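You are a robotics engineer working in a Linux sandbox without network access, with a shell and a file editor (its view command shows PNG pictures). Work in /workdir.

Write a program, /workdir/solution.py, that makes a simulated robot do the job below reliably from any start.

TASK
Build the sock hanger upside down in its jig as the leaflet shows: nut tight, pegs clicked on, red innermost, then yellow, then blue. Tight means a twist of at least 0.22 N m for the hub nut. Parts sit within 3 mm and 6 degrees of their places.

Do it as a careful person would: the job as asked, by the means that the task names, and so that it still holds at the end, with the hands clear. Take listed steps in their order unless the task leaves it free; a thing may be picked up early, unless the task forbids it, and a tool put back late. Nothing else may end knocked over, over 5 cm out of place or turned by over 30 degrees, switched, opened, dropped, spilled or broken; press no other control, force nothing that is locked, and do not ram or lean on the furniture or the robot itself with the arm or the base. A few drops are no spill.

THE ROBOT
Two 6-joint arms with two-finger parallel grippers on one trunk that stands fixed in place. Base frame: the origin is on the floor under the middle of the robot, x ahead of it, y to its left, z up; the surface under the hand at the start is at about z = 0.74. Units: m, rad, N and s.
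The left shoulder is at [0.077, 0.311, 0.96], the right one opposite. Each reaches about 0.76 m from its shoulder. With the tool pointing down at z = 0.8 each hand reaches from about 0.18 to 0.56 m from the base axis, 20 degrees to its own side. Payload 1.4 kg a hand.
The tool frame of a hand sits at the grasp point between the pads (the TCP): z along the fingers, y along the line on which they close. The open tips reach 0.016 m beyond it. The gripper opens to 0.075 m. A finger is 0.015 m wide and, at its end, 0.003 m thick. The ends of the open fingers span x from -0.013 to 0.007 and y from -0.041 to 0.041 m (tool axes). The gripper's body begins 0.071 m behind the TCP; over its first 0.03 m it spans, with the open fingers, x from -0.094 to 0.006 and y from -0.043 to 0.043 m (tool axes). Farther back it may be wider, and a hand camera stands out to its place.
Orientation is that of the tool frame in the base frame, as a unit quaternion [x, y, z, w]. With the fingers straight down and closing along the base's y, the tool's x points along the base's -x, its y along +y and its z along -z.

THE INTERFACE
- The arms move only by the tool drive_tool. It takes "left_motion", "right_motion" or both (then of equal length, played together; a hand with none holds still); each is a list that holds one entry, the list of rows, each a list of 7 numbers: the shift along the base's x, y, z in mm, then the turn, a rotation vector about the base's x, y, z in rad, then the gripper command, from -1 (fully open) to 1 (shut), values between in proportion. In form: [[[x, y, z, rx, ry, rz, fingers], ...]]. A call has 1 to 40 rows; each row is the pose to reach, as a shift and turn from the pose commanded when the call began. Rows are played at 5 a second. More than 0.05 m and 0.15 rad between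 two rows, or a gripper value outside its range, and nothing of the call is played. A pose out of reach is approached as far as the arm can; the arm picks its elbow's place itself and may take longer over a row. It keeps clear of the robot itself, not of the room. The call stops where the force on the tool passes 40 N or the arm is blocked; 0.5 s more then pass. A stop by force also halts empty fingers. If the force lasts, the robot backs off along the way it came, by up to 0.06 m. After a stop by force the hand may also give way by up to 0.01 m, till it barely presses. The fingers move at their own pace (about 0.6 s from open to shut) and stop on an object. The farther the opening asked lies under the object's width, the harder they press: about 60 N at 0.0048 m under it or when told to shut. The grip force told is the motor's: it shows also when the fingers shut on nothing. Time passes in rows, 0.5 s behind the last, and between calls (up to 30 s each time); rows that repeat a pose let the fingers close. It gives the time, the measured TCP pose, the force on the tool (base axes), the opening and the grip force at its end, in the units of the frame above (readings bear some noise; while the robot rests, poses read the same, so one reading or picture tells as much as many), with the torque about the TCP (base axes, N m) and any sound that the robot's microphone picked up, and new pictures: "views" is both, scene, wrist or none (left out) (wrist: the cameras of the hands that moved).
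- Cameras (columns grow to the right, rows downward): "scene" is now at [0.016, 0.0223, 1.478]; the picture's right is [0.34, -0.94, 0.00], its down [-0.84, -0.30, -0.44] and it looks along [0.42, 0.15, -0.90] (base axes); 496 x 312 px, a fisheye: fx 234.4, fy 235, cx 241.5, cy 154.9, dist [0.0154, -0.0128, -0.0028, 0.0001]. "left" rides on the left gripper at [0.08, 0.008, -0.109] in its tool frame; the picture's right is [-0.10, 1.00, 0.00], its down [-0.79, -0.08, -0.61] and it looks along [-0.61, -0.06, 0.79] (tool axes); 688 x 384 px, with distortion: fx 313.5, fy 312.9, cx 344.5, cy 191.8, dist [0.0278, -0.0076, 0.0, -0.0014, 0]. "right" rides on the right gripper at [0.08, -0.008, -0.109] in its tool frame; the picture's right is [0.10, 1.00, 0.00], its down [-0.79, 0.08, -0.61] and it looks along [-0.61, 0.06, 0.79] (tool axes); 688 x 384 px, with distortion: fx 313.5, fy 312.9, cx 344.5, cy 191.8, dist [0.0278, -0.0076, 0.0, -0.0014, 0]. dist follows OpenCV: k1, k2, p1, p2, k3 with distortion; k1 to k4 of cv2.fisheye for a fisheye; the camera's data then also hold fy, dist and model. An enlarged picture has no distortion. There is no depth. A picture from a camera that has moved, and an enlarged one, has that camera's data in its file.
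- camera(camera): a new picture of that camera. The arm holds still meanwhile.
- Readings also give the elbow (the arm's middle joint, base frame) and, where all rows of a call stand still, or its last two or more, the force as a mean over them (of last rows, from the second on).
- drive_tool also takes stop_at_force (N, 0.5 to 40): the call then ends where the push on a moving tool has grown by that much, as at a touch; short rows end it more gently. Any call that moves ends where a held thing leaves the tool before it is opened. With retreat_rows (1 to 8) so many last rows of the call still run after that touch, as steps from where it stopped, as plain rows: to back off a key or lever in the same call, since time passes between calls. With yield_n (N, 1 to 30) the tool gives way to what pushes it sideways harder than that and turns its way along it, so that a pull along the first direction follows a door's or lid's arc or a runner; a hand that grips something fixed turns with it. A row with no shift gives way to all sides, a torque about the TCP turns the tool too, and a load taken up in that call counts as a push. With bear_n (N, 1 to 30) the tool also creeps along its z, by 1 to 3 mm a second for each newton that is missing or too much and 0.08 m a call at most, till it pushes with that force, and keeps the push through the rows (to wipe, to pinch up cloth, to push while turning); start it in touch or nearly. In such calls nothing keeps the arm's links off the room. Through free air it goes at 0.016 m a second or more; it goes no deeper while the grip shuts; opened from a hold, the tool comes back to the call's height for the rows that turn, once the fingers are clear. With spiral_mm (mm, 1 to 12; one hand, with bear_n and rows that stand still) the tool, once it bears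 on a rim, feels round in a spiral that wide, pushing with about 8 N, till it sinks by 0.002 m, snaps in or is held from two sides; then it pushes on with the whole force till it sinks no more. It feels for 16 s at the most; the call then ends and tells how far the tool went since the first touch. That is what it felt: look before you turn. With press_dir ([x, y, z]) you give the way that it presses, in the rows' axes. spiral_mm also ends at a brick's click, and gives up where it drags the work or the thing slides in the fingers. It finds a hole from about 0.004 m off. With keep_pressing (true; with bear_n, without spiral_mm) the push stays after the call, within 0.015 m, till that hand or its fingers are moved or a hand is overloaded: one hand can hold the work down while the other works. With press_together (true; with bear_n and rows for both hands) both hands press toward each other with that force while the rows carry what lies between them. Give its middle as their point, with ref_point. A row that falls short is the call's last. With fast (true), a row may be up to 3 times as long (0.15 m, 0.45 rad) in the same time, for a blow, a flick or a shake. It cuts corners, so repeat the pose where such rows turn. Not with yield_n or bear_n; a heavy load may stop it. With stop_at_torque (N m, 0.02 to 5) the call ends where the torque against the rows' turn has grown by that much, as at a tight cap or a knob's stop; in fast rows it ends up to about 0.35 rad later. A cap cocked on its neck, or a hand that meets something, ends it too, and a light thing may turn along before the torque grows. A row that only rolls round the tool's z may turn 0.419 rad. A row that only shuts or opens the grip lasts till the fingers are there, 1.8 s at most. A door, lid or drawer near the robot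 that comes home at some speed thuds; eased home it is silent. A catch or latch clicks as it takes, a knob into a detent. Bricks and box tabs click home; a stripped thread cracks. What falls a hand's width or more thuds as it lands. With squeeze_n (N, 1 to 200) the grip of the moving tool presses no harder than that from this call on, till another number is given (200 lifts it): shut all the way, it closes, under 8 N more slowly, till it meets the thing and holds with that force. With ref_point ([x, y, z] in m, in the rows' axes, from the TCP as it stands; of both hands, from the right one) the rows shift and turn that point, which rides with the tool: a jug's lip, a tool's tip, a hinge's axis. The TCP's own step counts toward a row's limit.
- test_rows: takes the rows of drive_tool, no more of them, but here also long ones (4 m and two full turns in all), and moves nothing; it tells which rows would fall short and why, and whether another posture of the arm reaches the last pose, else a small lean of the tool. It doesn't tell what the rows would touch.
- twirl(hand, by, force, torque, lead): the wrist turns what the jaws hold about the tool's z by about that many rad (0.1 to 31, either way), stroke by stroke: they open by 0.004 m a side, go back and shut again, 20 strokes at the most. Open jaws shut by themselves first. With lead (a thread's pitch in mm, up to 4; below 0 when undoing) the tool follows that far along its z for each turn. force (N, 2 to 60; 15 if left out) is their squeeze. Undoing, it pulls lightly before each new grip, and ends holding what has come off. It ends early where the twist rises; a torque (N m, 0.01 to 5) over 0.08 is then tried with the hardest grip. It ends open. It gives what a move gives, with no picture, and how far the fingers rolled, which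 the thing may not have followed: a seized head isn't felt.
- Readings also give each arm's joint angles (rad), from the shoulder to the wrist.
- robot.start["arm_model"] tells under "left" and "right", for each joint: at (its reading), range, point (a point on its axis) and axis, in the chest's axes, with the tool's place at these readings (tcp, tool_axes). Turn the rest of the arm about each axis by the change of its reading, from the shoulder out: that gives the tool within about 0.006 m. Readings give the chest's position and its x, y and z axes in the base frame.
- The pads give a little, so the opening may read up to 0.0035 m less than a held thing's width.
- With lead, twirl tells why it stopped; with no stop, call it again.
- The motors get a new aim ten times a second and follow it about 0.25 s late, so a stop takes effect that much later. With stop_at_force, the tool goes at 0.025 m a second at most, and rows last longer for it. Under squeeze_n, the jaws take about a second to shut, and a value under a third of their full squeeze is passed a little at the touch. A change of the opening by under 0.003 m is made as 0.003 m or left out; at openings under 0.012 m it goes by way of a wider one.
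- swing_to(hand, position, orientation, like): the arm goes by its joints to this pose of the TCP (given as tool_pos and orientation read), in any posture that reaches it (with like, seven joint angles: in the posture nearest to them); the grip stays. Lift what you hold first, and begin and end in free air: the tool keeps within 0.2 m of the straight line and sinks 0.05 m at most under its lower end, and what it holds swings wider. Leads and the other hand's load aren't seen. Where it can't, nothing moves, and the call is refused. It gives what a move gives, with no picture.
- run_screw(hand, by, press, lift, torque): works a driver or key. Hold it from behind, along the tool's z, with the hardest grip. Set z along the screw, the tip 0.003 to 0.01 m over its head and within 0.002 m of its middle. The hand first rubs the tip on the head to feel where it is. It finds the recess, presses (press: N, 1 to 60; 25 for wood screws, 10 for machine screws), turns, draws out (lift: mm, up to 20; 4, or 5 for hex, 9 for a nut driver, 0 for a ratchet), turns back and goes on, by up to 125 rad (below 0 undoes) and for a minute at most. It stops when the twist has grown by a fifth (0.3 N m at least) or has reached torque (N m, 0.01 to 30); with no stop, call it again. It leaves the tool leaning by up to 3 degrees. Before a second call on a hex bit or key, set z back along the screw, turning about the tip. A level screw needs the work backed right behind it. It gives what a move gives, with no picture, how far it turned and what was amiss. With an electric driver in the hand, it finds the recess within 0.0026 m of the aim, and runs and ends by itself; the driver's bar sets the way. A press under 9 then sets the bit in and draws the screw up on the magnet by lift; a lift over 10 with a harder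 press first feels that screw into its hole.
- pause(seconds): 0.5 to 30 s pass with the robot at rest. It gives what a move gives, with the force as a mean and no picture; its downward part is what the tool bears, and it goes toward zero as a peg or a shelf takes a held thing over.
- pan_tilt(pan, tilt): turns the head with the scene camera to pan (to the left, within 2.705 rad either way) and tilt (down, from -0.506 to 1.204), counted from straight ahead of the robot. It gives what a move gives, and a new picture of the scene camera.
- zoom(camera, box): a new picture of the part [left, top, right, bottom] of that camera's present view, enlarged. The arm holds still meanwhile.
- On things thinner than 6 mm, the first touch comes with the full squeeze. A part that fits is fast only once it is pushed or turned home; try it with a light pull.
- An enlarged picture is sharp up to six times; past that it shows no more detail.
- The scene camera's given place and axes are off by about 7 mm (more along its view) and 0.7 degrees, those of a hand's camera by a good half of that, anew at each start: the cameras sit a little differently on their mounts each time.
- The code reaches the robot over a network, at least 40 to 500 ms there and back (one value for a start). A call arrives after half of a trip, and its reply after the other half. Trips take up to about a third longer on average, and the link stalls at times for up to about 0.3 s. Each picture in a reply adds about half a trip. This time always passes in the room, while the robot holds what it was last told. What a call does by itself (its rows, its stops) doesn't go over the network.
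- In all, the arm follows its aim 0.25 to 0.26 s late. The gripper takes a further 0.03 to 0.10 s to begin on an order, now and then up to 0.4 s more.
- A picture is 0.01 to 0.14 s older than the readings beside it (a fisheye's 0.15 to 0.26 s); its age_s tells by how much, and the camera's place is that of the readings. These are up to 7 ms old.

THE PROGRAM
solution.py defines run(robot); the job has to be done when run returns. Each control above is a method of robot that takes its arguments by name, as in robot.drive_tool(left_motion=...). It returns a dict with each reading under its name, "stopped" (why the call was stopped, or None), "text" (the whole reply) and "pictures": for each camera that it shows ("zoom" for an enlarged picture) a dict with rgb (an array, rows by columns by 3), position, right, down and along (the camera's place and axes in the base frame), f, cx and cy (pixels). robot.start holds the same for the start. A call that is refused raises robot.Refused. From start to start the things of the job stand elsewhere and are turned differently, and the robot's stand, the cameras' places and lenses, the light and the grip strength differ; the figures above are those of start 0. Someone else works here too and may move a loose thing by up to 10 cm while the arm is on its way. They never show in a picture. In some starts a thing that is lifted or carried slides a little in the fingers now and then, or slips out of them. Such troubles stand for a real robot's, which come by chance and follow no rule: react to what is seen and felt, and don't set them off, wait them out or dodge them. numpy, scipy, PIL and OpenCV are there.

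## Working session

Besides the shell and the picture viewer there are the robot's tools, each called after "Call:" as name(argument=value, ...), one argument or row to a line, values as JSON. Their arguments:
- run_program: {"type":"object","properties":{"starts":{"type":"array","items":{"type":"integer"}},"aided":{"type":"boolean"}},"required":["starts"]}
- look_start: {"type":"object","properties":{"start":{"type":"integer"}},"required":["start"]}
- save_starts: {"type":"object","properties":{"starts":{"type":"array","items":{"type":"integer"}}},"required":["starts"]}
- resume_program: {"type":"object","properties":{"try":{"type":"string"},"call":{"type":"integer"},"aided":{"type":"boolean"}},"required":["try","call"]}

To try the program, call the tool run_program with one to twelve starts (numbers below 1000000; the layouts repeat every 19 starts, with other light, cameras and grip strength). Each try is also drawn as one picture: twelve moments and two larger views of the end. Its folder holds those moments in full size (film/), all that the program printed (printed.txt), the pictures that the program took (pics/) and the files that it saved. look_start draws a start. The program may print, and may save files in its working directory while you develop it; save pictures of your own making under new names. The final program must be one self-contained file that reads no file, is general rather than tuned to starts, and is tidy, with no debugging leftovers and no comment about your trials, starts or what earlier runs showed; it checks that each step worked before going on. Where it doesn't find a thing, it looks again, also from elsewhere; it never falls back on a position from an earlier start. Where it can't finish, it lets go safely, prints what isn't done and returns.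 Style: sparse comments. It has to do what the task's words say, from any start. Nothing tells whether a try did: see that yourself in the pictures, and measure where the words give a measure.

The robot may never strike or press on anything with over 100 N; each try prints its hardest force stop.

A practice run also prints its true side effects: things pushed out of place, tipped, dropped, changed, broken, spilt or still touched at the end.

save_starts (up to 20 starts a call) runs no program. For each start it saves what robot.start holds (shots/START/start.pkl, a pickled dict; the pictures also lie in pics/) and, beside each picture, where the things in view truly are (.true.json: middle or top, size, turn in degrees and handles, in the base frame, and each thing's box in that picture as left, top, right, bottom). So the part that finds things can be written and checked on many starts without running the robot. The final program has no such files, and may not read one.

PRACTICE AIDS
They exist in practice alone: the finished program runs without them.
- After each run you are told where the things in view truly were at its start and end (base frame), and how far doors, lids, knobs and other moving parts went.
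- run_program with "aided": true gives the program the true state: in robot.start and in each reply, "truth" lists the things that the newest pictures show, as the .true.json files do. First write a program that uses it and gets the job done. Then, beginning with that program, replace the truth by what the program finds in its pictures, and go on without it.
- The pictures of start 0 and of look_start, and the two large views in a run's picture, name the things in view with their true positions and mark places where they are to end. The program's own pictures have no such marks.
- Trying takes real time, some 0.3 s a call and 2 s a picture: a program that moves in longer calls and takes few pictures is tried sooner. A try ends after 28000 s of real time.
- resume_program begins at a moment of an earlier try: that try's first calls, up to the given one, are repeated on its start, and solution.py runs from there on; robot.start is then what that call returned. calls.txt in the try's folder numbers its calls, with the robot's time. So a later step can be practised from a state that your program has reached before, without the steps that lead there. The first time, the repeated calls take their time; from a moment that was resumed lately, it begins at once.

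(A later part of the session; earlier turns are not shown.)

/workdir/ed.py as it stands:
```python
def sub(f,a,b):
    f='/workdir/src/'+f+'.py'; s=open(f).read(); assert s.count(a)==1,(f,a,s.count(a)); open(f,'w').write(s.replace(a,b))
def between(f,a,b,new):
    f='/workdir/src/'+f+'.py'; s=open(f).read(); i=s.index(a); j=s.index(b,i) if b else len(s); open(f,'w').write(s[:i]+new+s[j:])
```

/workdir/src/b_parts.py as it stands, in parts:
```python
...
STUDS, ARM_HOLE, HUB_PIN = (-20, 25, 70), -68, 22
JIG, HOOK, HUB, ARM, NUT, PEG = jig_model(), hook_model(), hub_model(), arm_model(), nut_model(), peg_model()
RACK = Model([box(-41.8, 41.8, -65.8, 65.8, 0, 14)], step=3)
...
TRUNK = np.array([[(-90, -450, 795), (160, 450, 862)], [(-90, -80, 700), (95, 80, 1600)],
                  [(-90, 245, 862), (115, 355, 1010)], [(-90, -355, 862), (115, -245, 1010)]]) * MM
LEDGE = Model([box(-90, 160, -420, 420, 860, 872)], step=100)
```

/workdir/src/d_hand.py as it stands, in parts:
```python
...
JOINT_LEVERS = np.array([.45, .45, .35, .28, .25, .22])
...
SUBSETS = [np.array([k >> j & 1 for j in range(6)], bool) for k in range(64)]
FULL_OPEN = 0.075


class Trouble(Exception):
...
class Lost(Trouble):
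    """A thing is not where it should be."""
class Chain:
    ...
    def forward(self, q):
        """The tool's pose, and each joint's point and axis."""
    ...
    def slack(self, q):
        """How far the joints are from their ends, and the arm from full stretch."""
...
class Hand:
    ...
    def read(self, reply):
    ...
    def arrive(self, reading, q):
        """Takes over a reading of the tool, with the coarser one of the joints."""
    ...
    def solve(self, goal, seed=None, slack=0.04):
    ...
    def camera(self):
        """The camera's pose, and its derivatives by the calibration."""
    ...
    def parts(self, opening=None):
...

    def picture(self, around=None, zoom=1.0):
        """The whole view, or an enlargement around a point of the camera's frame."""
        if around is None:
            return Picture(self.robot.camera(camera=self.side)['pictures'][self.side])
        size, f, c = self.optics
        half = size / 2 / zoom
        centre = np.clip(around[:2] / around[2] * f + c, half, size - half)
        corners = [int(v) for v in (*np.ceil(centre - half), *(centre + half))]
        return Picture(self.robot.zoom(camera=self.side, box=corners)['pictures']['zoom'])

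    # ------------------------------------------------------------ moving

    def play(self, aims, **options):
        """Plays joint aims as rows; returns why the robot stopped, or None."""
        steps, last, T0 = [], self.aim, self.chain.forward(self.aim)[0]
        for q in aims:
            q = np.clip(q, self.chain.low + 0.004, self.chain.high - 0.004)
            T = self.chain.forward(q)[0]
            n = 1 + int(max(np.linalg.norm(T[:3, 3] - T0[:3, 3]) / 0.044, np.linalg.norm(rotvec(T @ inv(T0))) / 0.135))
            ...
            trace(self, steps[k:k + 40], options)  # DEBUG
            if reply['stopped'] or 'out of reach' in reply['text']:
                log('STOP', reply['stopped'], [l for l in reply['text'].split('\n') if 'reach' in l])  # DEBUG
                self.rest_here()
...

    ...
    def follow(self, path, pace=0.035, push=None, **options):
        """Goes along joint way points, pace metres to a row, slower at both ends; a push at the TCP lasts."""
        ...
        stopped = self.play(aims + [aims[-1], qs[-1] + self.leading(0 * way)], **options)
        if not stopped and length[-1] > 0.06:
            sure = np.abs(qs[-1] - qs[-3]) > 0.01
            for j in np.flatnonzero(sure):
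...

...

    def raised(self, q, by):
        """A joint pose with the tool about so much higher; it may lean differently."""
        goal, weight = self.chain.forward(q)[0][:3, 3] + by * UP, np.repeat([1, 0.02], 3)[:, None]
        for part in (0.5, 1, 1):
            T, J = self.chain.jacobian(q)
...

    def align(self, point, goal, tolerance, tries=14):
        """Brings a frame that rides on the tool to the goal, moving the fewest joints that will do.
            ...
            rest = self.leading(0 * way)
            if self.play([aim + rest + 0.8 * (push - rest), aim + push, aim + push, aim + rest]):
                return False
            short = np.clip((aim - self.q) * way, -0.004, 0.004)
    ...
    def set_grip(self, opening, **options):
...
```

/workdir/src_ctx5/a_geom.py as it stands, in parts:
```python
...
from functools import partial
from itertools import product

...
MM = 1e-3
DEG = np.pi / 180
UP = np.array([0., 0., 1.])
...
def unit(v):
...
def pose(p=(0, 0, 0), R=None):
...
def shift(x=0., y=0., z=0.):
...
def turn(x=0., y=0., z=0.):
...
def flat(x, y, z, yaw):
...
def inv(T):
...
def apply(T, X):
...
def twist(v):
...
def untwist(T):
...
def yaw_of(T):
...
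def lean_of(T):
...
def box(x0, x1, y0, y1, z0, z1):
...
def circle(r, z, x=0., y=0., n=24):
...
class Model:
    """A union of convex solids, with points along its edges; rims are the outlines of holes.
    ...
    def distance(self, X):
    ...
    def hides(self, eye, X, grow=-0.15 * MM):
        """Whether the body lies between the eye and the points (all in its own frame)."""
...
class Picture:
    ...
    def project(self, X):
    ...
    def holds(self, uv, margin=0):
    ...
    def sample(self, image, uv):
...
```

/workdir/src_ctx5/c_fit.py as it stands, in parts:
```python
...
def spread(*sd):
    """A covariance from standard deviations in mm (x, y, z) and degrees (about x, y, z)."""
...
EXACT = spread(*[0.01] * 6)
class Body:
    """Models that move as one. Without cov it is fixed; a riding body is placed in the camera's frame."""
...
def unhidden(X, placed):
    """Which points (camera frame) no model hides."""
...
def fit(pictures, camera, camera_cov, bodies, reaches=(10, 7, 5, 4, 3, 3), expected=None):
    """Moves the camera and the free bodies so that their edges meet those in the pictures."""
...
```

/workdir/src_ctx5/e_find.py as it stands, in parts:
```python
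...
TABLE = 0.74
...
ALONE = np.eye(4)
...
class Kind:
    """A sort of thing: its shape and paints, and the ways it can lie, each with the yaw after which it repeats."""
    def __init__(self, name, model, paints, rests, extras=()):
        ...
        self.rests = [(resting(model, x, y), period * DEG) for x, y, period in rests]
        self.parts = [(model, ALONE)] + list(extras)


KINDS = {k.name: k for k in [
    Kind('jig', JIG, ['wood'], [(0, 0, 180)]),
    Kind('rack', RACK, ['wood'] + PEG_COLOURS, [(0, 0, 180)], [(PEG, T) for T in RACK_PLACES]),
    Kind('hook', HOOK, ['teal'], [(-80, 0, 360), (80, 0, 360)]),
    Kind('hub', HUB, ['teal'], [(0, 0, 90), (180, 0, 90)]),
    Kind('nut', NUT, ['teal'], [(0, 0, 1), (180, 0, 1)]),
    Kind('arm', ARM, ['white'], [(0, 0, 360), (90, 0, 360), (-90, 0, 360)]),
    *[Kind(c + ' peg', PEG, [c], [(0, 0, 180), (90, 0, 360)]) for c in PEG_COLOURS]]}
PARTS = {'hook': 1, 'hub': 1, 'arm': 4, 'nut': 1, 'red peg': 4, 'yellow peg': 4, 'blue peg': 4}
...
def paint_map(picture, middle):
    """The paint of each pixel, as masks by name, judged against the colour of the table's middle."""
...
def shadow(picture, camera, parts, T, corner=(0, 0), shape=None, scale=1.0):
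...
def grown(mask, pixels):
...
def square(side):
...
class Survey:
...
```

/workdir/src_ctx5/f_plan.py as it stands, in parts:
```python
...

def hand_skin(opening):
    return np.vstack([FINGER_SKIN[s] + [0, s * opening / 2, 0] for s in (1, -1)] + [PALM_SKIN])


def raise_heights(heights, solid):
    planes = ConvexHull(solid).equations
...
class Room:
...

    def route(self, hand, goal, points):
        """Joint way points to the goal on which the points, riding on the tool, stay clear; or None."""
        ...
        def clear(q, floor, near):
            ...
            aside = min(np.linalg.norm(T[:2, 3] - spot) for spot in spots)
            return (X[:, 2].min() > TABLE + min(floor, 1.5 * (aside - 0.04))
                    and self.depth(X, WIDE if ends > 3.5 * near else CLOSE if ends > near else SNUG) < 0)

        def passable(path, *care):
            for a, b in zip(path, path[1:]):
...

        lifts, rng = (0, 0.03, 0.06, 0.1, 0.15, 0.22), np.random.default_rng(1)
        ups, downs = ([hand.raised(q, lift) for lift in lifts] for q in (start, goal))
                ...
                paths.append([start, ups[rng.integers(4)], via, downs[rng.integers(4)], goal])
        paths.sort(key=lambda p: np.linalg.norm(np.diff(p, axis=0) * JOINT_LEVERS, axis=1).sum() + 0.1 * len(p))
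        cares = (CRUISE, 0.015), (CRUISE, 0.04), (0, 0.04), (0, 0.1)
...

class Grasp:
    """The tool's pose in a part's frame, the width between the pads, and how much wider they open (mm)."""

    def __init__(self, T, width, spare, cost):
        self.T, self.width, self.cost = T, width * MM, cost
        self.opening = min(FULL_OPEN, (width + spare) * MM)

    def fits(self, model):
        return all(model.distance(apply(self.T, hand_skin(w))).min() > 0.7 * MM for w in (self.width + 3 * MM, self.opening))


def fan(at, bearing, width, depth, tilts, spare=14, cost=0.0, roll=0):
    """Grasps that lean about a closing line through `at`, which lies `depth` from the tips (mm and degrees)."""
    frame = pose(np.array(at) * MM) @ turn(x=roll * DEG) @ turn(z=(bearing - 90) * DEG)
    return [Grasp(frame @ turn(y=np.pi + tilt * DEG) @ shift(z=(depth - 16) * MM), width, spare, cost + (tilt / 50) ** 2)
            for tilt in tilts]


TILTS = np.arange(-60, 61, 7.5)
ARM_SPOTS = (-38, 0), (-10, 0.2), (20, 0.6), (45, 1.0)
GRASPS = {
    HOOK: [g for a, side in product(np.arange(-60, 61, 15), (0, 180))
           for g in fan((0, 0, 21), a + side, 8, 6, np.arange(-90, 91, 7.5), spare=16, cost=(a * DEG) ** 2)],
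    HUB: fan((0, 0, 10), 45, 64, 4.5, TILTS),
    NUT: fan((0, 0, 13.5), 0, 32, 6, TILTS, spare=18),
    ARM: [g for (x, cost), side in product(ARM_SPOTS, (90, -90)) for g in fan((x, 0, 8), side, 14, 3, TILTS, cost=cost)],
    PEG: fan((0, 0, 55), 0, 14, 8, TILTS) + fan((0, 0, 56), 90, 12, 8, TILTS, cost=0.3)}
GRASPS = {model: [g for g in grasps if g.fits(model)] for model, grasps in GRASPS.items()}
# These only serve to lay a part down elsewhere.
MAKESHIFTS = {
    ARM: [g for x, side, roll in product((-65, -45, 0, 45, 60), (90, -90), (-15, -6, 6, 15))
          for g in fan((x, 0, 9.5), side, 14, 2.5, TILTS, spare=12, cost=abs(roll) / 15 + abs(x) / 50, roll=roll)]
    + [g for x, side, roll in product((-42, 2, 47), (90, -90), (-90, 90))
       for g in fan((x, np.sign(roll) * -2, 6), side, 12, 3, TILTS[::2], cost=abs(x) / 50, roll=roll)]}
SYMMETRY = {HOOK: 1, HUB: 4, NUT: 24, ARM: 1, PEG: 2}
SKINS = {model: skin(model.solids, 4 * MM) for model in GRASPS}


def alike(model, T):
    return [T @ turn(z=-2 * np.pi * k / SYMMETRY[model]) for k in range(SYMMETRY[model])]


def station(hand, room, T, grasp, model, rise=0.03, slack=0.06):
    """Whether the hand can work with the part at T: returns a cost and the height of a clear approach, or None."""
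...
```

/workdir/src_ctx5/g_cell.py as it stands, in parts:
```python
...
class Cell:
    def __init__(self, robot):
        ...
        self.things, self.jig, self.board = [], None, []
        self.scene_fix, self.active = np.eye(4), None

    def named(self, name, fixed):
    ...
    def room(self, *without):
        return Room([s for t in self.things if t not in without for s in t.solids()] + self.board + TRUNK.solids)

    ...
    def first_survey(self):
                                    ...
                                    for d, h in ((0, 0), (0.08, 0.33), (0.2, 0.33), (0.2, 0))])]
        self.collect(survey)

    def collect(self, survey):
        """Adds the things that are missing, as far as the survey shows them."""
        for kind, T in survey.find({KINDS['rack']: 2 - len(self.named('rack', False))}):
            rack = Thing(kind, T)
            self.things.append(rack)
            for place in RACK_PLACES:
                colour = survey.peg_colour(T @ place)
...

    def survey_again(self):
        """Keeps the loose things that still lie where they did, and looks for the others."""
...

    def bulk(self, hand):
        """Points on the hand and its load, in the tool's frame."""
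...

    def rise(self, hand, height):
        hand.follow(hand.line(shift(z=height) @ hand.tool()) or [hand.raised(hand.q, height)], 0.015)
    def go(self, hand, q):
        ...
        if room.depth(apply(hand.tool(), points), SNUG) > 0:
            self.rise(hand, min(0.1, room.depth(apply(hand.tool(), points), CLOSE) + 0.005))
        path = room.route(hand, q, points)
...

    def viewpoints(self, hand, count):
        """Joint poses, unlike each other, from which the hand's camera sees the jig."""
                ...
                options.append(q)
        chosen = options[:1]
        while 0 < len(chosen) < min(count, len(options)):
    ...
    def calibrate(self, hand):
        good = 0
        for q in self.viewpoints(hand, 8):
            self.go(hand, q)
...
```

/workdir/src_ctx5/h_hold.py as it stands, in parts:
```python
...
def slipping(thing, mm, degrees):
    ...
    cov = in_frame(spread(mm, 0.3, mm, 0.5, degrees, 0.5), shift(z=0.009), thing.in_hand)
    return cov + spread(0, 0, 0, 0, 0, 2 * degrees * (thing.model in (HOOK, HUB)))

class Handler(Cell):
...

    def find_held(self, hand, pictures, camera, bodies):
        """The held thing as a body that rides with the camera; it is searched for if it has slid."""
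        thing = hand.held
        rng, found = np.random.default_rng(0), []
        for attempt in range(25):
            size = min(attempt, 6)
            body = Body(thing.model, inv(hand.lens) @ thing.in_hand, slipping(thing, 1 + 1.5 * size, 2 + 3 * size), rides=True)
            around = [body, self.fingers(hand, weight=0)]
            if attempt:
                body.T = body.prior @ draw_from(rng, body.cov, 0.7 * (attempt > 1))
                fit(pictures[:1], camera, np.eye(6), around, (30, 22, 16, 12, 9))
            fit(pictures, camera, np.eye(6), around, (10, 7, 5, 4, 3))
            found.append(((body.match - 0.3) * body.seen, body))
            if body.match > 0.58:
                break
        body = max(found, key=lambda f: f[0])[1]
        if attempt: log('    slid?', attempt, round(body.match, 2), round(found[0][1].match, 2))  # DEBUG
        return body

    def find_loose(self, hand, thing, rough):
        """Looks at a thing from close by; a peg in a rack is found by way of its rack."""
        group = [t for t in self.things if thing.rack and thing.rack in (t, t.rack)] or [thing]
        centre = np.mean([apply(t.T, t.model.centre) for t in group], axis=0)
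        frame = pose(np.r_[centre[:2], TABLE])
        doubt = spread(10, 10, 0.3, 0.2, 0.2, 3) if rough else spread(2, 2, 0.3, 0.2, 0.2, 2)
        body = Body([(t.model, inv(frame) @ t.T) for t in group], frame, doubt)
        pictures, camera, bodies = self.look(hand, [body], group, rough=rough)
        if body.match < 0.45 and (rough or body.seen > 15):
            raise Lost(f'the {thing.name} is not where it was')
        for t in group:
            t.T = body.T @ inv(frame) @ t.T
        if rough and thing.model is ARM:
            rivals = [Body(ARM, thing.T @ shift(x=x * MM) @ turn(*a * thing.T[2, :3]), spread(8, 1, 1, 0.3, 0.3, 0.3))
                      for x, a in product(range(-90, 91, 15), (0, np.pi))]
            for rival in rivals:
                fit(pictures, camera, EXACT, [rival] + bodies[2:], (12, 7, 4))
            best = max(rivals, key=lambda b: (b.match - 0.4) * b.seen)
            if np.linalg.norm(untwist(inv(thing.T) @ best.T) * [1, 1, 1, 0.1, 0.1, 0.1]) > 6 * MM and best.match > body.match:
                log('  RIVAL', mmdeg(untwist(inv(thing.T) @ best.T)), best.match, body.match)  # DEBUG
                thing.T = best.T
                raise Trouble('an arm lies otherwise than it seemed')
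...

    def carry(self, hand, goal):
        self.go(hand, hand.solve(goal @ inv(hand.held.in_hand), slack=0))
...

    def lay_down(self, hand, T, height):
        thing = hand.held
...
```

```bash
cd /workdir && sed -i "s/if re.search(r'^.*camera',l)\]/if l.split()[-1]=='camera']/" creep.py && python3 creep.py 028
```

```text
follow 686 [0.5 0.7 0.8 1.  1.3 6.4]
align 170 [0.4 0.6 0.8 1.  2.3 3.6]
19 208 1.0 [ 0.   5.6 -6.9  3.9 -1.2 -1.2] [-1.1  1.2  2.6 -6.4 -3.4 -5. ] [1.2 0.8]
26 184 2.2 [ 0.1 -2.2 -4.  -0.   1.1  2.1] [-1.9  4.7 15.5 -3.7 -0.2 -0.8] [1.2 0.6]
34 44 1.1 [ 1.1 -0.4  1.8  1.8  3.7 -2.4] [ 1.1 -0.5 -4.1  1.7 -5.3 -1.3] [0.8 1.6]
34 51 3.6 [ 0.9  6.4 -0.9  4.  -2.3 -0. ] [  3.3 -13.6   7.8  -0.2  -0.9  -4.1] [1.3 0.5]
34 180 1.1 [ 0.7  3.6 -5.5  5.6  0.5 -0.1] [ 0.3  1.8 -1.9 -1.6  0.2  0.3] [1.1 0.8]
39 441 2.5 [ 0.2 -0.2 -6.1 -0.7  0.4  0.3] [-1.8  5.5 -4.6 -1.7  1.6  1.5] [0.8 0.9]
```

```bash
cd /workdir && python3 - <<'E'
from ed import *
between('d_hand','    def picture(self, around','    # ------------------------------------------------------------ moving','''    def picture(self, around=None, zoom=1.0):
        """The whole view once the arm has settled, or an enlargement around a point of the camera's frame."""
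        if around is None:
            for _ in range(3):
                picture = Picture(self.robot.camera(camera=self.side)['pictures'][self.side])
                reading = picture.told @ inv(self.told_lens)
                if np.linalg.norm(reading[:3, 3] - self.reading[:3, 3]) < 0.6 * MM:
                    break
                log('  CREPT', mmdeg(untwist(inv(self.reading) @ reading)))  # DEBUG
                self.arrive(reading, self.q)
            return picture
        size, f, c = self.optics
        half = size / 2 / zoom
        centre = np.clip(around[:2] / around[2] * f + c, half, size - half)
        corners = [int(v) for v in (*np.ceil(centre - half), *(centre + half))]
        return Picture(self.robot.zoom(camera=self.side, box=corners)['pictures']['zoom'])

''')
between('d_hand','    def raised(self','        for part in (0.5','''    def shifted(self, q, by):
        """A joint pose with the tool shifted by about so much; it may lean differently."""
        goal, weight = self.chain.forward(q)[0][:3, 3] + by, np.repeat([1, 0.02], 3)[:, None]
''')
sub('d_hand','''            if self.play([aim + rest + 0.8 * (push - rest), aim + push, aim + push, aim + rest]):
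''','''            settling = 3 if self.q[2] < 1 else 1
            if self.play([aim + rest + 0.8 * (push - rest), aim + push, aim + push] + [aim + rest] * settling):
''')
sub('d_hand','''        if not stopped and length[-1] > 0.06:
''','''        if stopped == SHORT and np.linalg.norm((qs[-1] - self.q) * JOINT_LEVERS) < 0.012:
            return None
        if not stopped and length[-1] > 0.06:
''')
sub('d_hand',"""'out of reach' in reply['text']:""","""SHORT in reply['text']:""")
sub('d_hand',"""or 'out of reach'\n""","""or SHORT\n""")
sub('d_hand',"FULL_OPEN = 0.075\n","FULL_OPEN = 0.075\nSHORT = 'out of reach'\n")
# ---- plan
sub('f_plan','''

def hand_skin(opening):''','''# The robot keeps this much around the hand off its own trunk.
GUARD = skin([box(-110, 0, -62, 62, -85, -46) * MM, box(-20, 24, -40, 40, -20, 16) * MM], 16 * MM)


def hand_skin(opening):''')
sub('f_plan','''def raise_heights(''','''def trunk_gap(hand, q, points):
    """The room to spare between the robot's trunk and points that ride on the tool."""
    X = apply(hand.chain.forward(q)[0], np.vstack([points, GUARD]))
    if X[:, 0].min() < 0.2:
        X = np.vstack([X, apply(hand.tool(q), points)])
    X = X[X[:, 0] < 0.2, None]
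    return np.linalg.norm(np.maximum(0, np.maximum(TRUNK[:, 0] - X, X - TRUNK[:, 1])), axis=2).min(initial=0.04) - 8 * MM


def raise_heights(''')
between('f_plan','''            return (X[:, 2].min() > TABLE + min(floor''','''        def passable''','''            margin, gap = (WIDE, 0.012) if ends > 3.5 * near else (CLOSE, 0.002) if ends > near else (SNUG, -0.0075)
            return (X[:, 2].min() > TABLE + min(floor, 1.5 * (aside - 0.04))
                    and self.depth(X, margin) < 0 and trunk_gap(hand, q, points) > gap)

''')
between('f_plan','''        lifts, rng = (0''','''        paths.sort''','''        def exits(q):
            outs = [[]] + [[hand.shifted(q, [0.05, 0, 0.02])]] * int(trunk_gap(hand, hand.shifted(q, 0.04 * UP), points) < 0.015)
            return [out + [hand.shifted([q, *out][-1], lift * UP)] for lift in (0, 0.03, 0.06, 0.1, 0.15, 0.22) for out in outs]

        rng, ups, downs = np.random.default_rng(1), exits(start), [way[::-1] for way in exits(goal)]
        paths = [[start, *up, *down, goal] for up, down in product(ups, downs)]
        for _ in range(300):
            via = hand.shifted(start + (goal - start) * rng.uniform(0.2, 0.8) + rng.normal(0, 0.2, 6), rng.uniform(0, 0.2) * UP)
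            if hand.chain.slack(via) > 0.01:
                paths.append([start, *ups[rng.integers(len(ups) - 2)], via, *downs[rng.integers(len(downs) - 2)], goal])
''')
between('f_plan','def station(',None,'''def clearing(room, empty, loaded, way, least):
    """How far the hand and its load go along the way to be well clear: inf if hemmed in, None if they meet something."""
    if way[2] > 0.999:
        far = max(least, room.depth(loaded, CLOSE) + 0.012)
        return far if far < 0.14 else np.inf
    for far in np.arange(0.005, 0.1, 0.005):
        if room.depth((loaded if far > 0.012 else empty) + far * way, SNUG) > 1.5 * MM:
            return None
        if far * way[2] >= 0.7 * least and room.depth(loaded + far * way, CLOSE) < -0.008:
            return far
    return np.inf


def station(hand, room, T, grasp, model, rise=0.03, slack=0.06):
    """Whether the hand can work with the part at T: returns a cost and the shift to where it comes in from, or None."""
    tool = T @ grasp.T
    if tool[2, 2] > -0.3:
        return None
    points = hand_skin(grasp.opening)
    empty = apply(tool, points)
    q = hand.solve(tool, slack=slack) if room.depth(empty, SNUG) < (0 if slack else 2 * MM) else None
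    need = 3 * MM if slack else -4 * MM
    if q is None or trunk_gap(hand, q, points) < need:
        return None
    loaded = np.vstack([empty, apply(T, SKINS[model])])
    ways = [unit(UP - tool[2, 1] * tool[:3, 1]), -tool[:3, 2]] if loaded[:, 2].min() < TABLE + 0.01 else [UP]
    for way in ways:
        far = clearing(room, empty, loaded, way, rise)
        if far is None:
            continue
        away = (rise if far == np.inf else far) * way
        above = hand.solve(pose(away) @ tool, q, slack=slack / 2)
        gap = -1 if above is None else min(trunk_gap(hand, k, points) for k in (q, (q + above) / 2, above))
        if gap >= need:
            left = min(hand.chain.slack(q), hand.chain.slack(above) + 0.03)
            upper = empty[points[:, 2] < -0.02]
            risks = room.depth(upper, CLOSE) > 0, room.depth(upper, WIDE) > 0, far == np.inf, gap < 0.012
            return 0.12 / (left + 0.05) + np.dot(risks, (0.8, 0.2, 3, 1)), away
    return None
''')
E
```

```text
(no output)
```

```bash
cd /workdir && git mv 2>/dev/null; mv src/i_job.py src/j_job.py && python3 - <<'E'
from ed import *
sub('f_plan','''    ways = [unit(UP - tool[2, 1] * tool[:3, 1]), -tool[:3, 2]] if loaded[:, 2].min() < TABLE + 0.01 else [UP]
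    for way in ways:
''','''    for way in [unit(UP - tool[2, 1] * tool[:3, 1])] + [-tool[:3, 2]] * int(loaded[:, 2].min() < TABLE + 0.01):
''')
between('f_plan','class Grasp:','SYMMETRY = ','''class Grasp:
    """The tool's pose in a part's frame, the width between the pads, and how much wider they open (mm).

    Pads that close askew turn the part; seated is the grasp that they then have."""

    def __init__(self, T, width, spare, cost=0.0, seated=None):
        self.T, self.width, self.cost, self.seated = T, width * MM, cost, seated or self
        self.opening = min(FULL_OPEN, (width + spare) * MM)

    def fits(self, model):
        return all(model.distance(apply(T, hand_skin(w))).min() > 0.7 * MM
                   for T, w in ((self.seated.T, self.width + 3 * MM), (self.T, self.opening)))


def fan(at, bearing, width, depth, tilts, spare=14, cost=0.0, roll=0, skew=None):
    """Grasps that lean about a closing line through `at`, which lies `depth` from the tips (mm and degrees)."""
    def tool(tilt, about_x=0, about_z=0):
        line = pose(np.array(at) * MM) @ turn(x=(roll + about_x) * DEG) @ turn(z=(bearing + about_z - 90) * DEG)
        return line @ turn(y=np.pi + tilt * DEG) @ shift(z=(depth - 16) * MM)

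    if skew is None:
        return [Grasp(tool(tilt), width, spare, cost + (tilt / 50) ** 2) for tilt in tilts]
    return [Grasp(tool(tilt, *skew), width, spare, cost + np.abs(skew).sum() / 15, Grasp(tool(tilt), width, 8)) for tilt in tilts]


def fitting(grasps):
    return {model: [g for g in options if g.fits(model)] for model, options in grasps.items()}


TILTS, SLANTS, SIDEWAYS = np.arange(-60, 61, 7.5), np.arange(30, 61, 7.5), np.arange(45, 136, 15)
ARM_SPOTS = (-38, 0), (-10, 0.2), (20, 0.6), (45, 1.0)
GRASPS = fitting({
    HOOK: [g for a, side in product(np.arange(-60, 61, 15), (0, 180))
           for g in fan((0, 0, 21), a + side, 8, 6, np.arange(-90, 91, 7.5), spare=16, cost=(a * DEG) ** 2)],
    HUB: [g for a in (0, -15, 15) for g in fan((0, 0, 10), 45 + a, 64, 4.5, TILTS, cost=abs(a) / 25)],
    NUT: fan((0, 0, 13.5), 0, 32, 6, TILTS, spare=18),
    ARM: [g for (x, cost), side in product(ARM_SPOTS, (90, -90)) for g in fan((x, 0, 8), side, 14, 3, TILTS, cost=cost)],
    PEG: fan((0, 0, 55), 0, 14, 8, TILTS) + fan((0, 0, 56), 90, 12, 8, TILTS, cost=0.3)
    + [g for s in (1, -1) for g in fan((0, -2 * s, 54), 0, 14, 3, s * SLANTS, cost=2) + fan((s, 0, 54), 90, 12, 3, s * SLANTS, cost=2)]})
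# These only serve to lay a part down elsewhere.
MAKESHIFTS = fitting({
    ARM: [g for x, side, roll in product((-72, -60, -45, 0, 45, 60, 72), (90, -90), (-20, -10, 0, 10, 20)) for tilt in TILTS
          for g in fan((x, 0, 9), side, 14, 2.5, [tilt], 14, 0.5 + abs(x) / 50 + (tilt / 50) ** 2, skew=(roll, 0))]
    + [g for x, side, roll, skew in product((-42, 2, 47), (90, -90), (-90, 90), (0, -15, 15))
       for g in fan((x, -3.5 * np.sign(roll), 6), side, 12, 3, TILTS[2:-2:2], cost=abs(x) / 50, roll=roll, skew=(skew, 0))],
    PEG: [g for s, skew in product((1, -1), product((0, -22, 22), repeat=2))
          for g in fan((0, -s, 57), 0, 14, 4, s * SIDEWAYS, 16, 2, skew=skew) + fan((0, 0, 57), 90, 12, 4, s * SIDEWAYS, 16, 2, skew=(0, skew[1]))]
    + [g for a in range(0, 360, 20) for g in fan((0, 0, 6), a, 14, 3.5, SIDEWAYS, 12, 3, skew=(0, 0))]})
''')
E
python3 - <<'E'
import time; t=time.time()
exec(open('dev.py').read())
print(time.time()-t,{len(v) for v in GRASPS.values()},[len(v) for v in MAKESHIFTS.values()], len(GRASPS[PEG]))
E
```

```text
3.3942747116088867 {418, 16, 51, 54, 125} [1263, 337] 54
```

```bash
cd /workdir && python3 - <<'E'
from ed import *
sub('f_plan',"""turn(x=(roll + about_x) * DEG) @ turn(z=(bearing + about_z - 90) * DEG)""","""turn(x=roll * DEG) @ turn(z=(bearing + about_z - 90) * DEG) @ turn(x=about_x * DEG)""")
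sub('f_plan',"skew=(0, skew[1]))","skew=skew)")
# ---- find
sub('e_find',"[(0, 0, 180), (90, 0, 360)])","[(0, 0, 180), (90, 0, 360), (0, 97, 360)])")
sub('e_find','''        self.parts = [(model, ALONE)] + list(extras)
''','''        self.parts = [(model, ALONE)] + list(extras)

    def at_rest(self, T):
        """The pose, close to T, in which such a thing lies on the bare table; or None."""
        for (rest, _), U in product(self.rests, alike(self.model, T)):
            foot = U @ inv(rest)
            if lean_of(foot) < min(7 * DEG, 0.004 / self.model.radius) and abs(foot[2, 3] - TABLE) < 2.5 * MM:
                return flat(*foot[:2, 3], TABLE, yaw_of(foot)) @ rest
        return None
''')
# ---- cell
sub('g_cell',"+ self.board + TRUNK.solids)","+ self.board)")
sub('g_cell',"""        self.scene_fix, self.active = np.eye(4), None
""","""        self.scene_fix, self.active, self.bounds = np.eye(4), None, None
""")
sub('g_cell',"""        self.collect(survey)

    def collect""","""        self.collect(survey)
        self.bounds = ConvexHull(np.vstack([s[:, :2] for t in self.things for s in t.solids()])).equations

    def outside(self, points):
        \"\"\"How far the points lie beyond the part of the table on which the things were laid out.\"\"\"
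        return (points[..., :2] @ self.bounds[:, :2].T + self.bounds[:, 2]).max(-1)

    def collect""")
between('g_cell','    def survey_again(','    def bulk(','')
between('g_cell','    def rise(','    def go(','''    def back_off(self, hand, by):
        hand.follow(hand.line(pose(by) @ hand.tool()) or [hand.shifted(hand.q, by)], 0.015)

''')
sub('g_cell',"self.rise(hand, min(0.1, room.depth(apply(hand.tool(), points), CLOSE) + 0.005))","self.back_off(hand, min(0.1, room.depth(apply(hand.tool(), points), CLOSE) + 0.005) * UP)")
between('g_cell','    def viewpoints(','        chosen = options[:1]','''    def viewpoints(self, hand, target, far, count, sides=(0, -0.8, 0.8, -1.6, 1.6, -2.4, 2.4, np.pi)):
        """Joint poses, unlike each other, from which the hand's camera sees the target."""
        room, points, options = self.room(), hand_skin(FULL_OPEN), []
        solids = [(t.model, t.T) for t in self.things if t.model.distance(apply(inv(t.T), [target]))[0] > MM] + [(LEDGE, ALONE)]
        marks = target + circle(10, 8, n=4) * MM
        home = np.arctan2(*(hand.chain.points[0] - target)[1::-1])
        for more, side, rise, roll in product((0, 0.05), sides, (0.75, 0.55, 0.95, 1.2), (0, -0.3, 0.3)):
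            eye = apply(pose(target) @ turn(z=home + side) @ turn(y=-rise), [far + more, 0, 0])
            tool = looking(eye, target, roll) @ turn(x=-0.12) @ inv(hand.lens)
            q = hand.solve(tool, slack=0.1) if room.depth(apply(tool, points), WIDE) < -0.015 else None
            if q is not None and abs(q[4] - np.pi / 2) < 0.8 and trunk_gap(hand, q, points) > 0.015:
                options.append((unhidden(marks - eye, [(m, pose(-eye) @ T) for m, T in solids]).sum(), q))
        options = [q for shown, q in options if shown == max(o[0] for o in options)]
''')
sub('g_cell',"self.viewpoints(hand, 8):","self.viewpoints(hand, self.jig.T[:3, 3] + 0.06 * UP, 0.28, 8, (0, -0.4, 0.4, -0.8, 0.8)):")
# ---- hold
between('h_hold','    def find_held(','    def carry(','''    def find_held(self, hand, pictures, camera, bodies):
        """The held thing as a body that rides with the camera; it is searched for if it has slid."""
        thing = hand.held
        rng, found = np.random.default_rng(0), []
        for attempt in range(25):
            size = min(attempt, 6)
            body = Body(thing.model, inv(hand.lens) @ thing.in_hand, slipping(thing, 1 + 1.5 * size, 2 + 3 * size), rides=True)
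            around = [body, self.fingers(hand, weight=0)]
            if attempt:
                body.T = body.prior @ draw_from(rng, body.cov, 0.7 * (attempt > 1))
                fit(pictures[:1], camera, np.eye(6), around, (30, 22, 16, 12, 9))
            fit(pictures, camera, np.eye(6), around, (10, 7, 5, 4, 3))
            odd = np.sqrt(surprise(body.T, body.prior, slipping(thing, 5, 10)))
            found.append((body.match * body.seen / (body.seen + 8) - 0.03 * odd, body))
            if found[-1][0] > 0.55:
                break
        body = max(found, key=lambda f: f[0])[1]
        if attempt: log('    slid?', attempt, round(body.match, 2), round(found[0][1].match, 2))  # DEBUG
        return body

    def find_loose(self, hand, thing, rough):
        """Looks at a thing from close by; a peg in a rack is found by way of its rack."""
        group = [t for t in self.things if thing.rack and thing.rack in (t, t.rack)] or [thing]
        centre = np.mean([apply(t.T, t.model.centre) for t in group], axis=0)
        level = thing.rack or thing.kind.at_rest(thing.T) is not None
        frame = pose(np.r_[centre[:2], TABLE] if level else centre)
        doubt = spread(*[10 if rough else 2] * 2, *((0.3, 0.2, 0.2) if level else (1, 2, 2)), 3 if rough else 2)
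        body = Body([(t.model, inv(frame) @ t.T) for t in group], frame, doubt)
        pictures, camera, bodies = self.look(hand, [body], group, rough=rough)
        if body.match < 0.45 and (rough or body.seen > 15):
            raise Lost(f'the {thing.name} is not where it was')
        for t in group:
            t.T = body.T @ inv(frame) @ t.T
        if rough and thing.model is ARM and lean_of(thing.T) < 0.3:
            self.check_arm(thing, body.match, pictures[0], camera, bodies[2:])

    def check_arm(self, arm, match, picture, camera, around):
        """An arm looks much the same end for end, or shifted by a stud."""
        def merit(T, edges):
            hole = apply(inv(camera) @ T, np.array([ARM_HOLE, 0, 12]) * MM)
            return edges + 0.3 * np.clip(hole_darkness(picture, camera, T), 0, 0.5) * picture.holds(picture.project(hole), 15)[0]

        rivals = [Body(ARM, arm.T @ shift(x=x * MM) @ turn(z=a), spread(8, 1, 1, 0.3, 0.3, 0.3))
                  for x, a in product(range(-90, 91, 15), (0, np.pi))]
        for rival in rivals:
            fit([picture], camera, EXACT, [rival] + around, (12, 7, 4))
        best = max(rivals, key=lambda b: (merit(b.T, b.match) - 0.4) * b.seen)
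        if np.linalg.norm(untwist(inv(arm.T) @ best.T) * [1, 1, 1, 0.1, 0.1, 0.1]) > 6 * MM \\
                and merit(best.T, best.match) > merit(arm.T, match) + 0.05:
            log('  RIVAL', mmdeg(untwist(inv(arm.T) @ best.T)), best.match, match)  # DEBUG
            arm.T = best.T
            raise Trouble('an arm lies otherwise than it seemed')

    def move(self, hand, *goals, pace=0.015):
        path = hand.line(*goals)
        if path is None:
            raise Trouble('a pose is out of reach')
        if hand.follow(path, pace):
            raise Lost(f'the {hand.side} arm was stopped on its way')

    def way_in(self, hand, thing, grasp):
        way = station(hand, self.room(thing), thing.T, grasp, thing.model, slack=0)
        if way is None:
            raise Trouble(f'the {thing.name} cannot be taken as planned')
        return way[1]

    def approach(self, hand, thing, grasp):
        """Comes over the thing, looking first from a height at which nothing can be in the way."""
        hover, points = pose(self.way_in(hand, thing, grasp)) @ thing.T @ grasp.T, hand_skin(grasp.opening)
        lack, room = max(0, TABLE + CRUISE - apply(hover, points)[:, 2].min()), self.room()
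        low = hand.solve(hover, slack=-0.1)
        lookouts = hand.solve(hover @ shift(z=lack / hover[2, 2]), slack=0.02), hand.shifted(low, lack * UP)
        self.go(hand, next((q for q in lookouts if q is not None and trunk_gap(hand, q, points) > 4 * MM
                            and room.depth(apply(hand.tool(q), points), CLOSE) < 0), low))
        self.find_loose(hand, thing, True)
        hover = pose(self.way_in(hand, thing, grasp)) @ thing.T @ grasp.T
        if np.linalg.norm(hover[:3, 3] - hand.tool()[:3, 3]) > 0.04:
            self.go(hand, hand.solve(hover, slack=-0.1))
            self.find_loose(hand, thing, False)

    def reach(self, hand, thing, grasp):
        """Brings the open fingers around a thing; returns the way back."""
        hand.grip = 1 - 2 * grasp.opening / FULL_OPEN
        self.approach(hand, thing, grasp)
        away = self.way_in(hand, thing, grasp)
        self.move(hand, pose(away - 0.008 * unit(away)) @ thing.T @ grasp.T, thing.T @ grasp.T)
        log('  down', mmdeg(untwist(inv(thing.T @ grasp.T) @ hand.tool())))  # DEBUG
        for _ in range(3):
            hand.align(np.eye(4), thing.T @ grasp.T, (1.5, 1.0, 1.3, 2, 2, 2), 6)
            self.find_loose(hand, thing, False)
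            miss = untwist(inv(thing.T @ grasp.T) @ hand.tool())
            log('  at grasp', mmdeg(miss), hand.nudges)  # DEBUG
            if np.abs(miss[:3]).max() < (2.5 if grasp.cost < 2 else 1.6) * MM:
                break
        return away

    def pick(self, hand, thing, grasp):
        away = self.reach(hand, thing, grasp)
        hand.set_grip(0)
        off = untwist(inv(hand.tool()) @ thing.T @ grasp.T) * [1, 0, 1, 0, 1, 0]
        log('  gripped', hand.opening / MM, mmdeg(off))  # DEBUG
        if abs(hand.opening + 1.2 * MM - grasp.width) > 3.5 * MM:
            hand.set_grip(grasp.opening)
            self.back_off(hand, away)
            raise Lost(f'the {thing.name} was not caught')
        self.things.remove(thing)
        thing.grasp, thing.in_hand, thing.rack = grasp.seated, twist(off) @ inv(grasp.seated.T), None
        hand.held = thing
        self.back_off(hand, away)
        mishap(self, hand)  # DEBUG

''')
between('h_hold','    def lay_down(',None,'''    def lay_down(self, hand, T, away):
        thing = hand.held
        self.carry(hand, pose(away) @ T)
        self.look(hand, [], [], apply(hand.tool(), [0, 0, 0.02]))
        lack = TABLE + MM - apply(T @ inv(thing.in_hand), hand_skin(hand.opening))[:, 2].min()
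        T = shift(z=max(0, lack)) @ T
        self.move(hand, shift(z=4 * MM) @ T @ inv(thing.in_hand))
        hand.align(thing.in_hand, shift(z=3 * MM) @ T, (4, 4, 3, 2, 2, 2), 2)
        self.press(hand, T, inv(thing.in_hand)[:3, 3], 0, 1)
        self.let_go(hand)
        self.back_off(hand, away)
''')
sub('h_hold',"2 * degrees * (thing.model in (HOOK, HUB))","min(2 * degrees, 20) * (thing.model in (HOOK, HUB))")
open('src/i_search.py','w').write('''

# ---------------------------------------------------------------- looking for what is missing

View = namedtuple('View', 'pictures camera hiders evidence ray')
NOOKS = [np.array([x, y, TABLE]) for y in (-0.45, -0.15, 0.15, 0.45) for x in (0.19, 0.45)]


def locate(kind, views, spot):
    """The pose, however it lies, of a thing whose paint shows near the spot in several views; or None."""
    model, rng = kind.model, np.random.default_rng(0)
    points = rng.permutation(SKINS[model])[:90] - model.centre

    def cover(turns, places):
        X = np.einsum('nij,kj->nki', turns.as_matrix(), points) + places[:, None]
        seen = [v.pictures[0].project(apply(inv(v.camera), X.reshape(-1, 3))).reshape(len(X), -1, 2) for v in views]
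        return (np.mean([v.pictures[0].sample(v.evidence, uv).mean(1) for v, uv in zip(views, seen)], axis=0)
                - 20 * np.maximum(0, TABLE - X[..., 2].min(1)))

    turns, places = Rotation.from_quat(rng.normal(size=(15000, 4))), spot + rng.normal(0, 0.15 * model.radius, (15000, 3))
    best = np.argsort(-cover(turns, places))[:40]
    for size in np.geomspace(0.12, 0.015, 8):
        parents = np.repeat(best, 40)
        noise = rng.normal(0, size, (len(parents), 6)) * (np.arange(len(parents)) % 40 > 0)[:, None]
        turns, places = turns[parents] * Rotation.from_rotvec(2 * noise[:, :3]), places[parents] + model.radius * noise[:, 3:]
        best = cover(turns, places).reshape(40, 40).argmax(1) + 40 * np.arange(40)
    found = []
    for R, place in zip(turns[best].as_matrix(), places[best]):
        body, edges = Body([(model, pose(-model.centre))], pose(place, R), spread(4, 4, 4, 12, 12, 12)), []
        for reaches, view in product(((12, 9, 7), (5, 4, 3)), views):
            fit(view.pictures, view.camera, spread(0.3, 0.3, 0.3, 0.05, 0.05, 0.05), [body, view.hiders], reaches)
            body.prior, body.cov = body.T, body.post + spread(*[reaches[0] / 30] * 3, *[reaches[0] / 6] * 3)
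            edges.append(body.match * body.seen / (body.seen + 10))
        paint = cover(Rotation.from_matrix([body.T[:3, :3]]), body.T[None, :3, 3])[0]
        found.append((np.mean(edges[-len(views):]) + 0.4 * paint, body.T @ pose(-model.centre)))
    score, T = max(found, key=lambda f: f[0])
    lying = kind.at_rest(T)
    log(f'  LOCATED {kind.name} {score:.2f}', apply(T, model.centre) / MM, 'up', T[2, :3], 'rest', lying is not None, np.sort([f[0] for f in found])[::-1][:8])  # DEBUG
    return None if score < 0.55 else T if lying is None else lying


class Seeker(Handler):
    def patches(self, kind, picture, camera, hiders, spot, reach):
        """Where a picture shows paint of the kind that no known thing explains: a map (-1 to 1), and rays to the patches."""
        def cover(parts):
            return grown(shadow(picture, camera, parts, ALONE), 3) > 0

        rays = picture.rays(np.indices((picture.w, picture.h)).T) @ camera[:3, :3].T
        far = (spot[2] - camera[2, 3]) / np.minimum(rays[:, 2], -0.01)
        ground = camera[:3, 3] + rays * far[:, None]
        near = (np.linalg.norm(ground - spot, axis=1) < reach) & (self.outside(ground) < 0.2)
        for solid in self.board:
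            near &= ~Model([solid / MM], step=100).hides(camera[:3, 3], ground, 6 * MM)
        near = near.reshape(picture.h, -1) & ~cover(hiders + [(t.model, t.T) for t in self.things if t.kind.paints == kind.paints])
        known = cover([(t.model, t.T) for t in self.things])
        if (near & ~known).sum() < 500:
            return None, []
        paint = (paint_map(picture, near & ~known)[kind.paints[0]] & near).astype(np.uint8)
        paint = cv2.morphologyEx(cv2.morphologyEx(paint, cv2.MORPH_OPEN, square(3)), cv2.MORPH_CLOSE, square(5))
        _, _, stats, centres = cv2.connectedComponentsWithStats(paint)
        at = np.round(centres[1:]).astype(int) @ [1, picture.w]
        areas = stats[1:, cv2.CC_STAT_AREA] * (far[at] / picture.f[0] / MM) ** 2
        evidence = np.select([paint > 0, ~near, known], [1, -0.2, -0.6], -1).astype(np.float32)
        return cv2.GaussianBlur(evidence, (0, 0), 1.5), [unit(rays[at[k]]) for k in np.argsort(-areas) if 130 < areas[k] < 6000]

    def sightings(self, kind, spot, far, count):
        """Looks at a spot from several sides; yields the views that show something of the kind there."""
        hands = sorted(self.hands, key=lambda h: np.linalg.norm(h.chain.points[0] - spot))
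        stands = ((hand, q) for hand in hands for q in self.viewpoints(hand, spot, far, count))
        for hand, q in islice(stands, count):
            try:
                self.use(hand)
                self.go(hand, q)
            except Trouble:
                continue
            pictures, camera, _ = self.look(hand, [], [], spot)
            own = [(m, hand.tool() @ T) for m, T in hand.parts()]
            evidence, rays = self.patches(kind, pictures[0], camera, own, spot, 2 * far - 0.3)
            log('  sighting', kind.name, spot / MM, len(rays))  # DEBUG
            if rays:
                yield View(pictures, camera, Body(own + [(t.model, t.T) for t in self.things], ALONE, weight=0), evidence, rays[0])

    def examine(self, kind, spot):
        """Measures a thing that lies near the spot, and adds it to those known."""
        views = list(islice(self.sightings(kind, spot, 0.22, 4), 2))
        if len(views) < 2:
            return False
        across = [np.eye(3) - np.outer(v.ray, v.ray) for v in views]
        crossing = spot + np.linalg.solve(sum(across) + 0.001 * np.eye(3), sum(A @ (v.camera[:3, 3] - spot) for A, v in zip(across, views)))
        keep_views(kind, views, crossing)  # DEBUG
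        T = locate(kind, views, crossing)
        if T is not None:
            self.things.append(Thing(kind, T))
            log('   ', truth(self.things[-1]))  # DEBUG
        return T is not None

    def search(self, kind, survey):
        """Looks with the hands' cameras: first where the survey hints at something, then where it can't see."""
        room = self.room()
        rays = self.patches(kind, survey.view, survey.camera, [(LEDGE, ALONE)], self.jig.T[:3, 3], 1)[1]
        if any(self.examine(kind, room.meet(survey.camera[:3, 3], ray)) for ray in rays[:3]):
            return True
        return any(self.examine(kind, room.meet(view.camera[:3, 3], view.ray))
                   for nook in sorted(NOOKS, key=lambda p: np.linalg.norm(p - self.last_taken.get(kind, p * [0, 1, 1])))
                   for view in self.sightings(kind, nook, 0.28, 2))

    def survey_again(self, doubted=None):
        """Keeps the loose things that still lie where they did, and looks for the others."""
        self.use(None)
        survey = self.scene_view()
        survey.board()
        survey.register(self.structure())
        survey.explain(self.structure().parts, np.eye(4))
        for rack in self.named('rack', False):
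            pegs = [t for t in self.things if t.rack is rack]
            kind = Kind('rack', RACK, rack.kind.paints, [(0, 0, 360)], [(PEG, inv(rack.T) @ t.T) for t in pegs])
            if not survey.confirms(kind, rack.T):
                for _, T in survey.find({kind: 1}):
                    for t in pegs + [rack]:
                        t.T = T @ inv(rack.T) @ t.T
        self.things = [t for t in self.things if t.fixed or t.model is RACK or t is not doubted
                       and (survey.peg_colour(t.T) in t.kind.paints if t.rack else survey.confirms(t.kind, t.T))]
        kept = len(self.things)
        self.collect(survey)
        show_survey(survey, self.things)  # DEBUG
        for thing in self.things[kept:]:
            usual = thing.T[2, :3] @ thing.kind.rests[0][0][2, :3] > 0.9 or thing.model is HOOK
            if not usual or doubted and thing.kind is doubted.kind:
                self.things.remove(thing)
                if not self.examine(thing.kind, apply(thing.T, thing.model.centre)):
                    self.things.append(thing)
        for kind, count in self.missing().items():
            if not all(self.search(kind, survey) for _ in range(count)):
                self.unfound[kind.name] += 1
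''')
sub('a_geom','import product','import combinations, islice, product')
sub('f_plan','''    def route(self''','''    def meet(self, eye, ray):
        """Where a ray comes down on the table, or on what stands there."""
        return next((X for X in eye + np.outer(np.arange(0.1, 1.4, 0.004), ray) if self.depth(X[None], SNUG) > -8 * MM), eye + 1.4 * ray)

    def route(self''')
sub('g_cell',"""np.eye(4), None, None
""","""np.eye(4), None, None
        self.last_taken, self.unfound = {}, Counter()
""")
E
```

```text
(no output)
```

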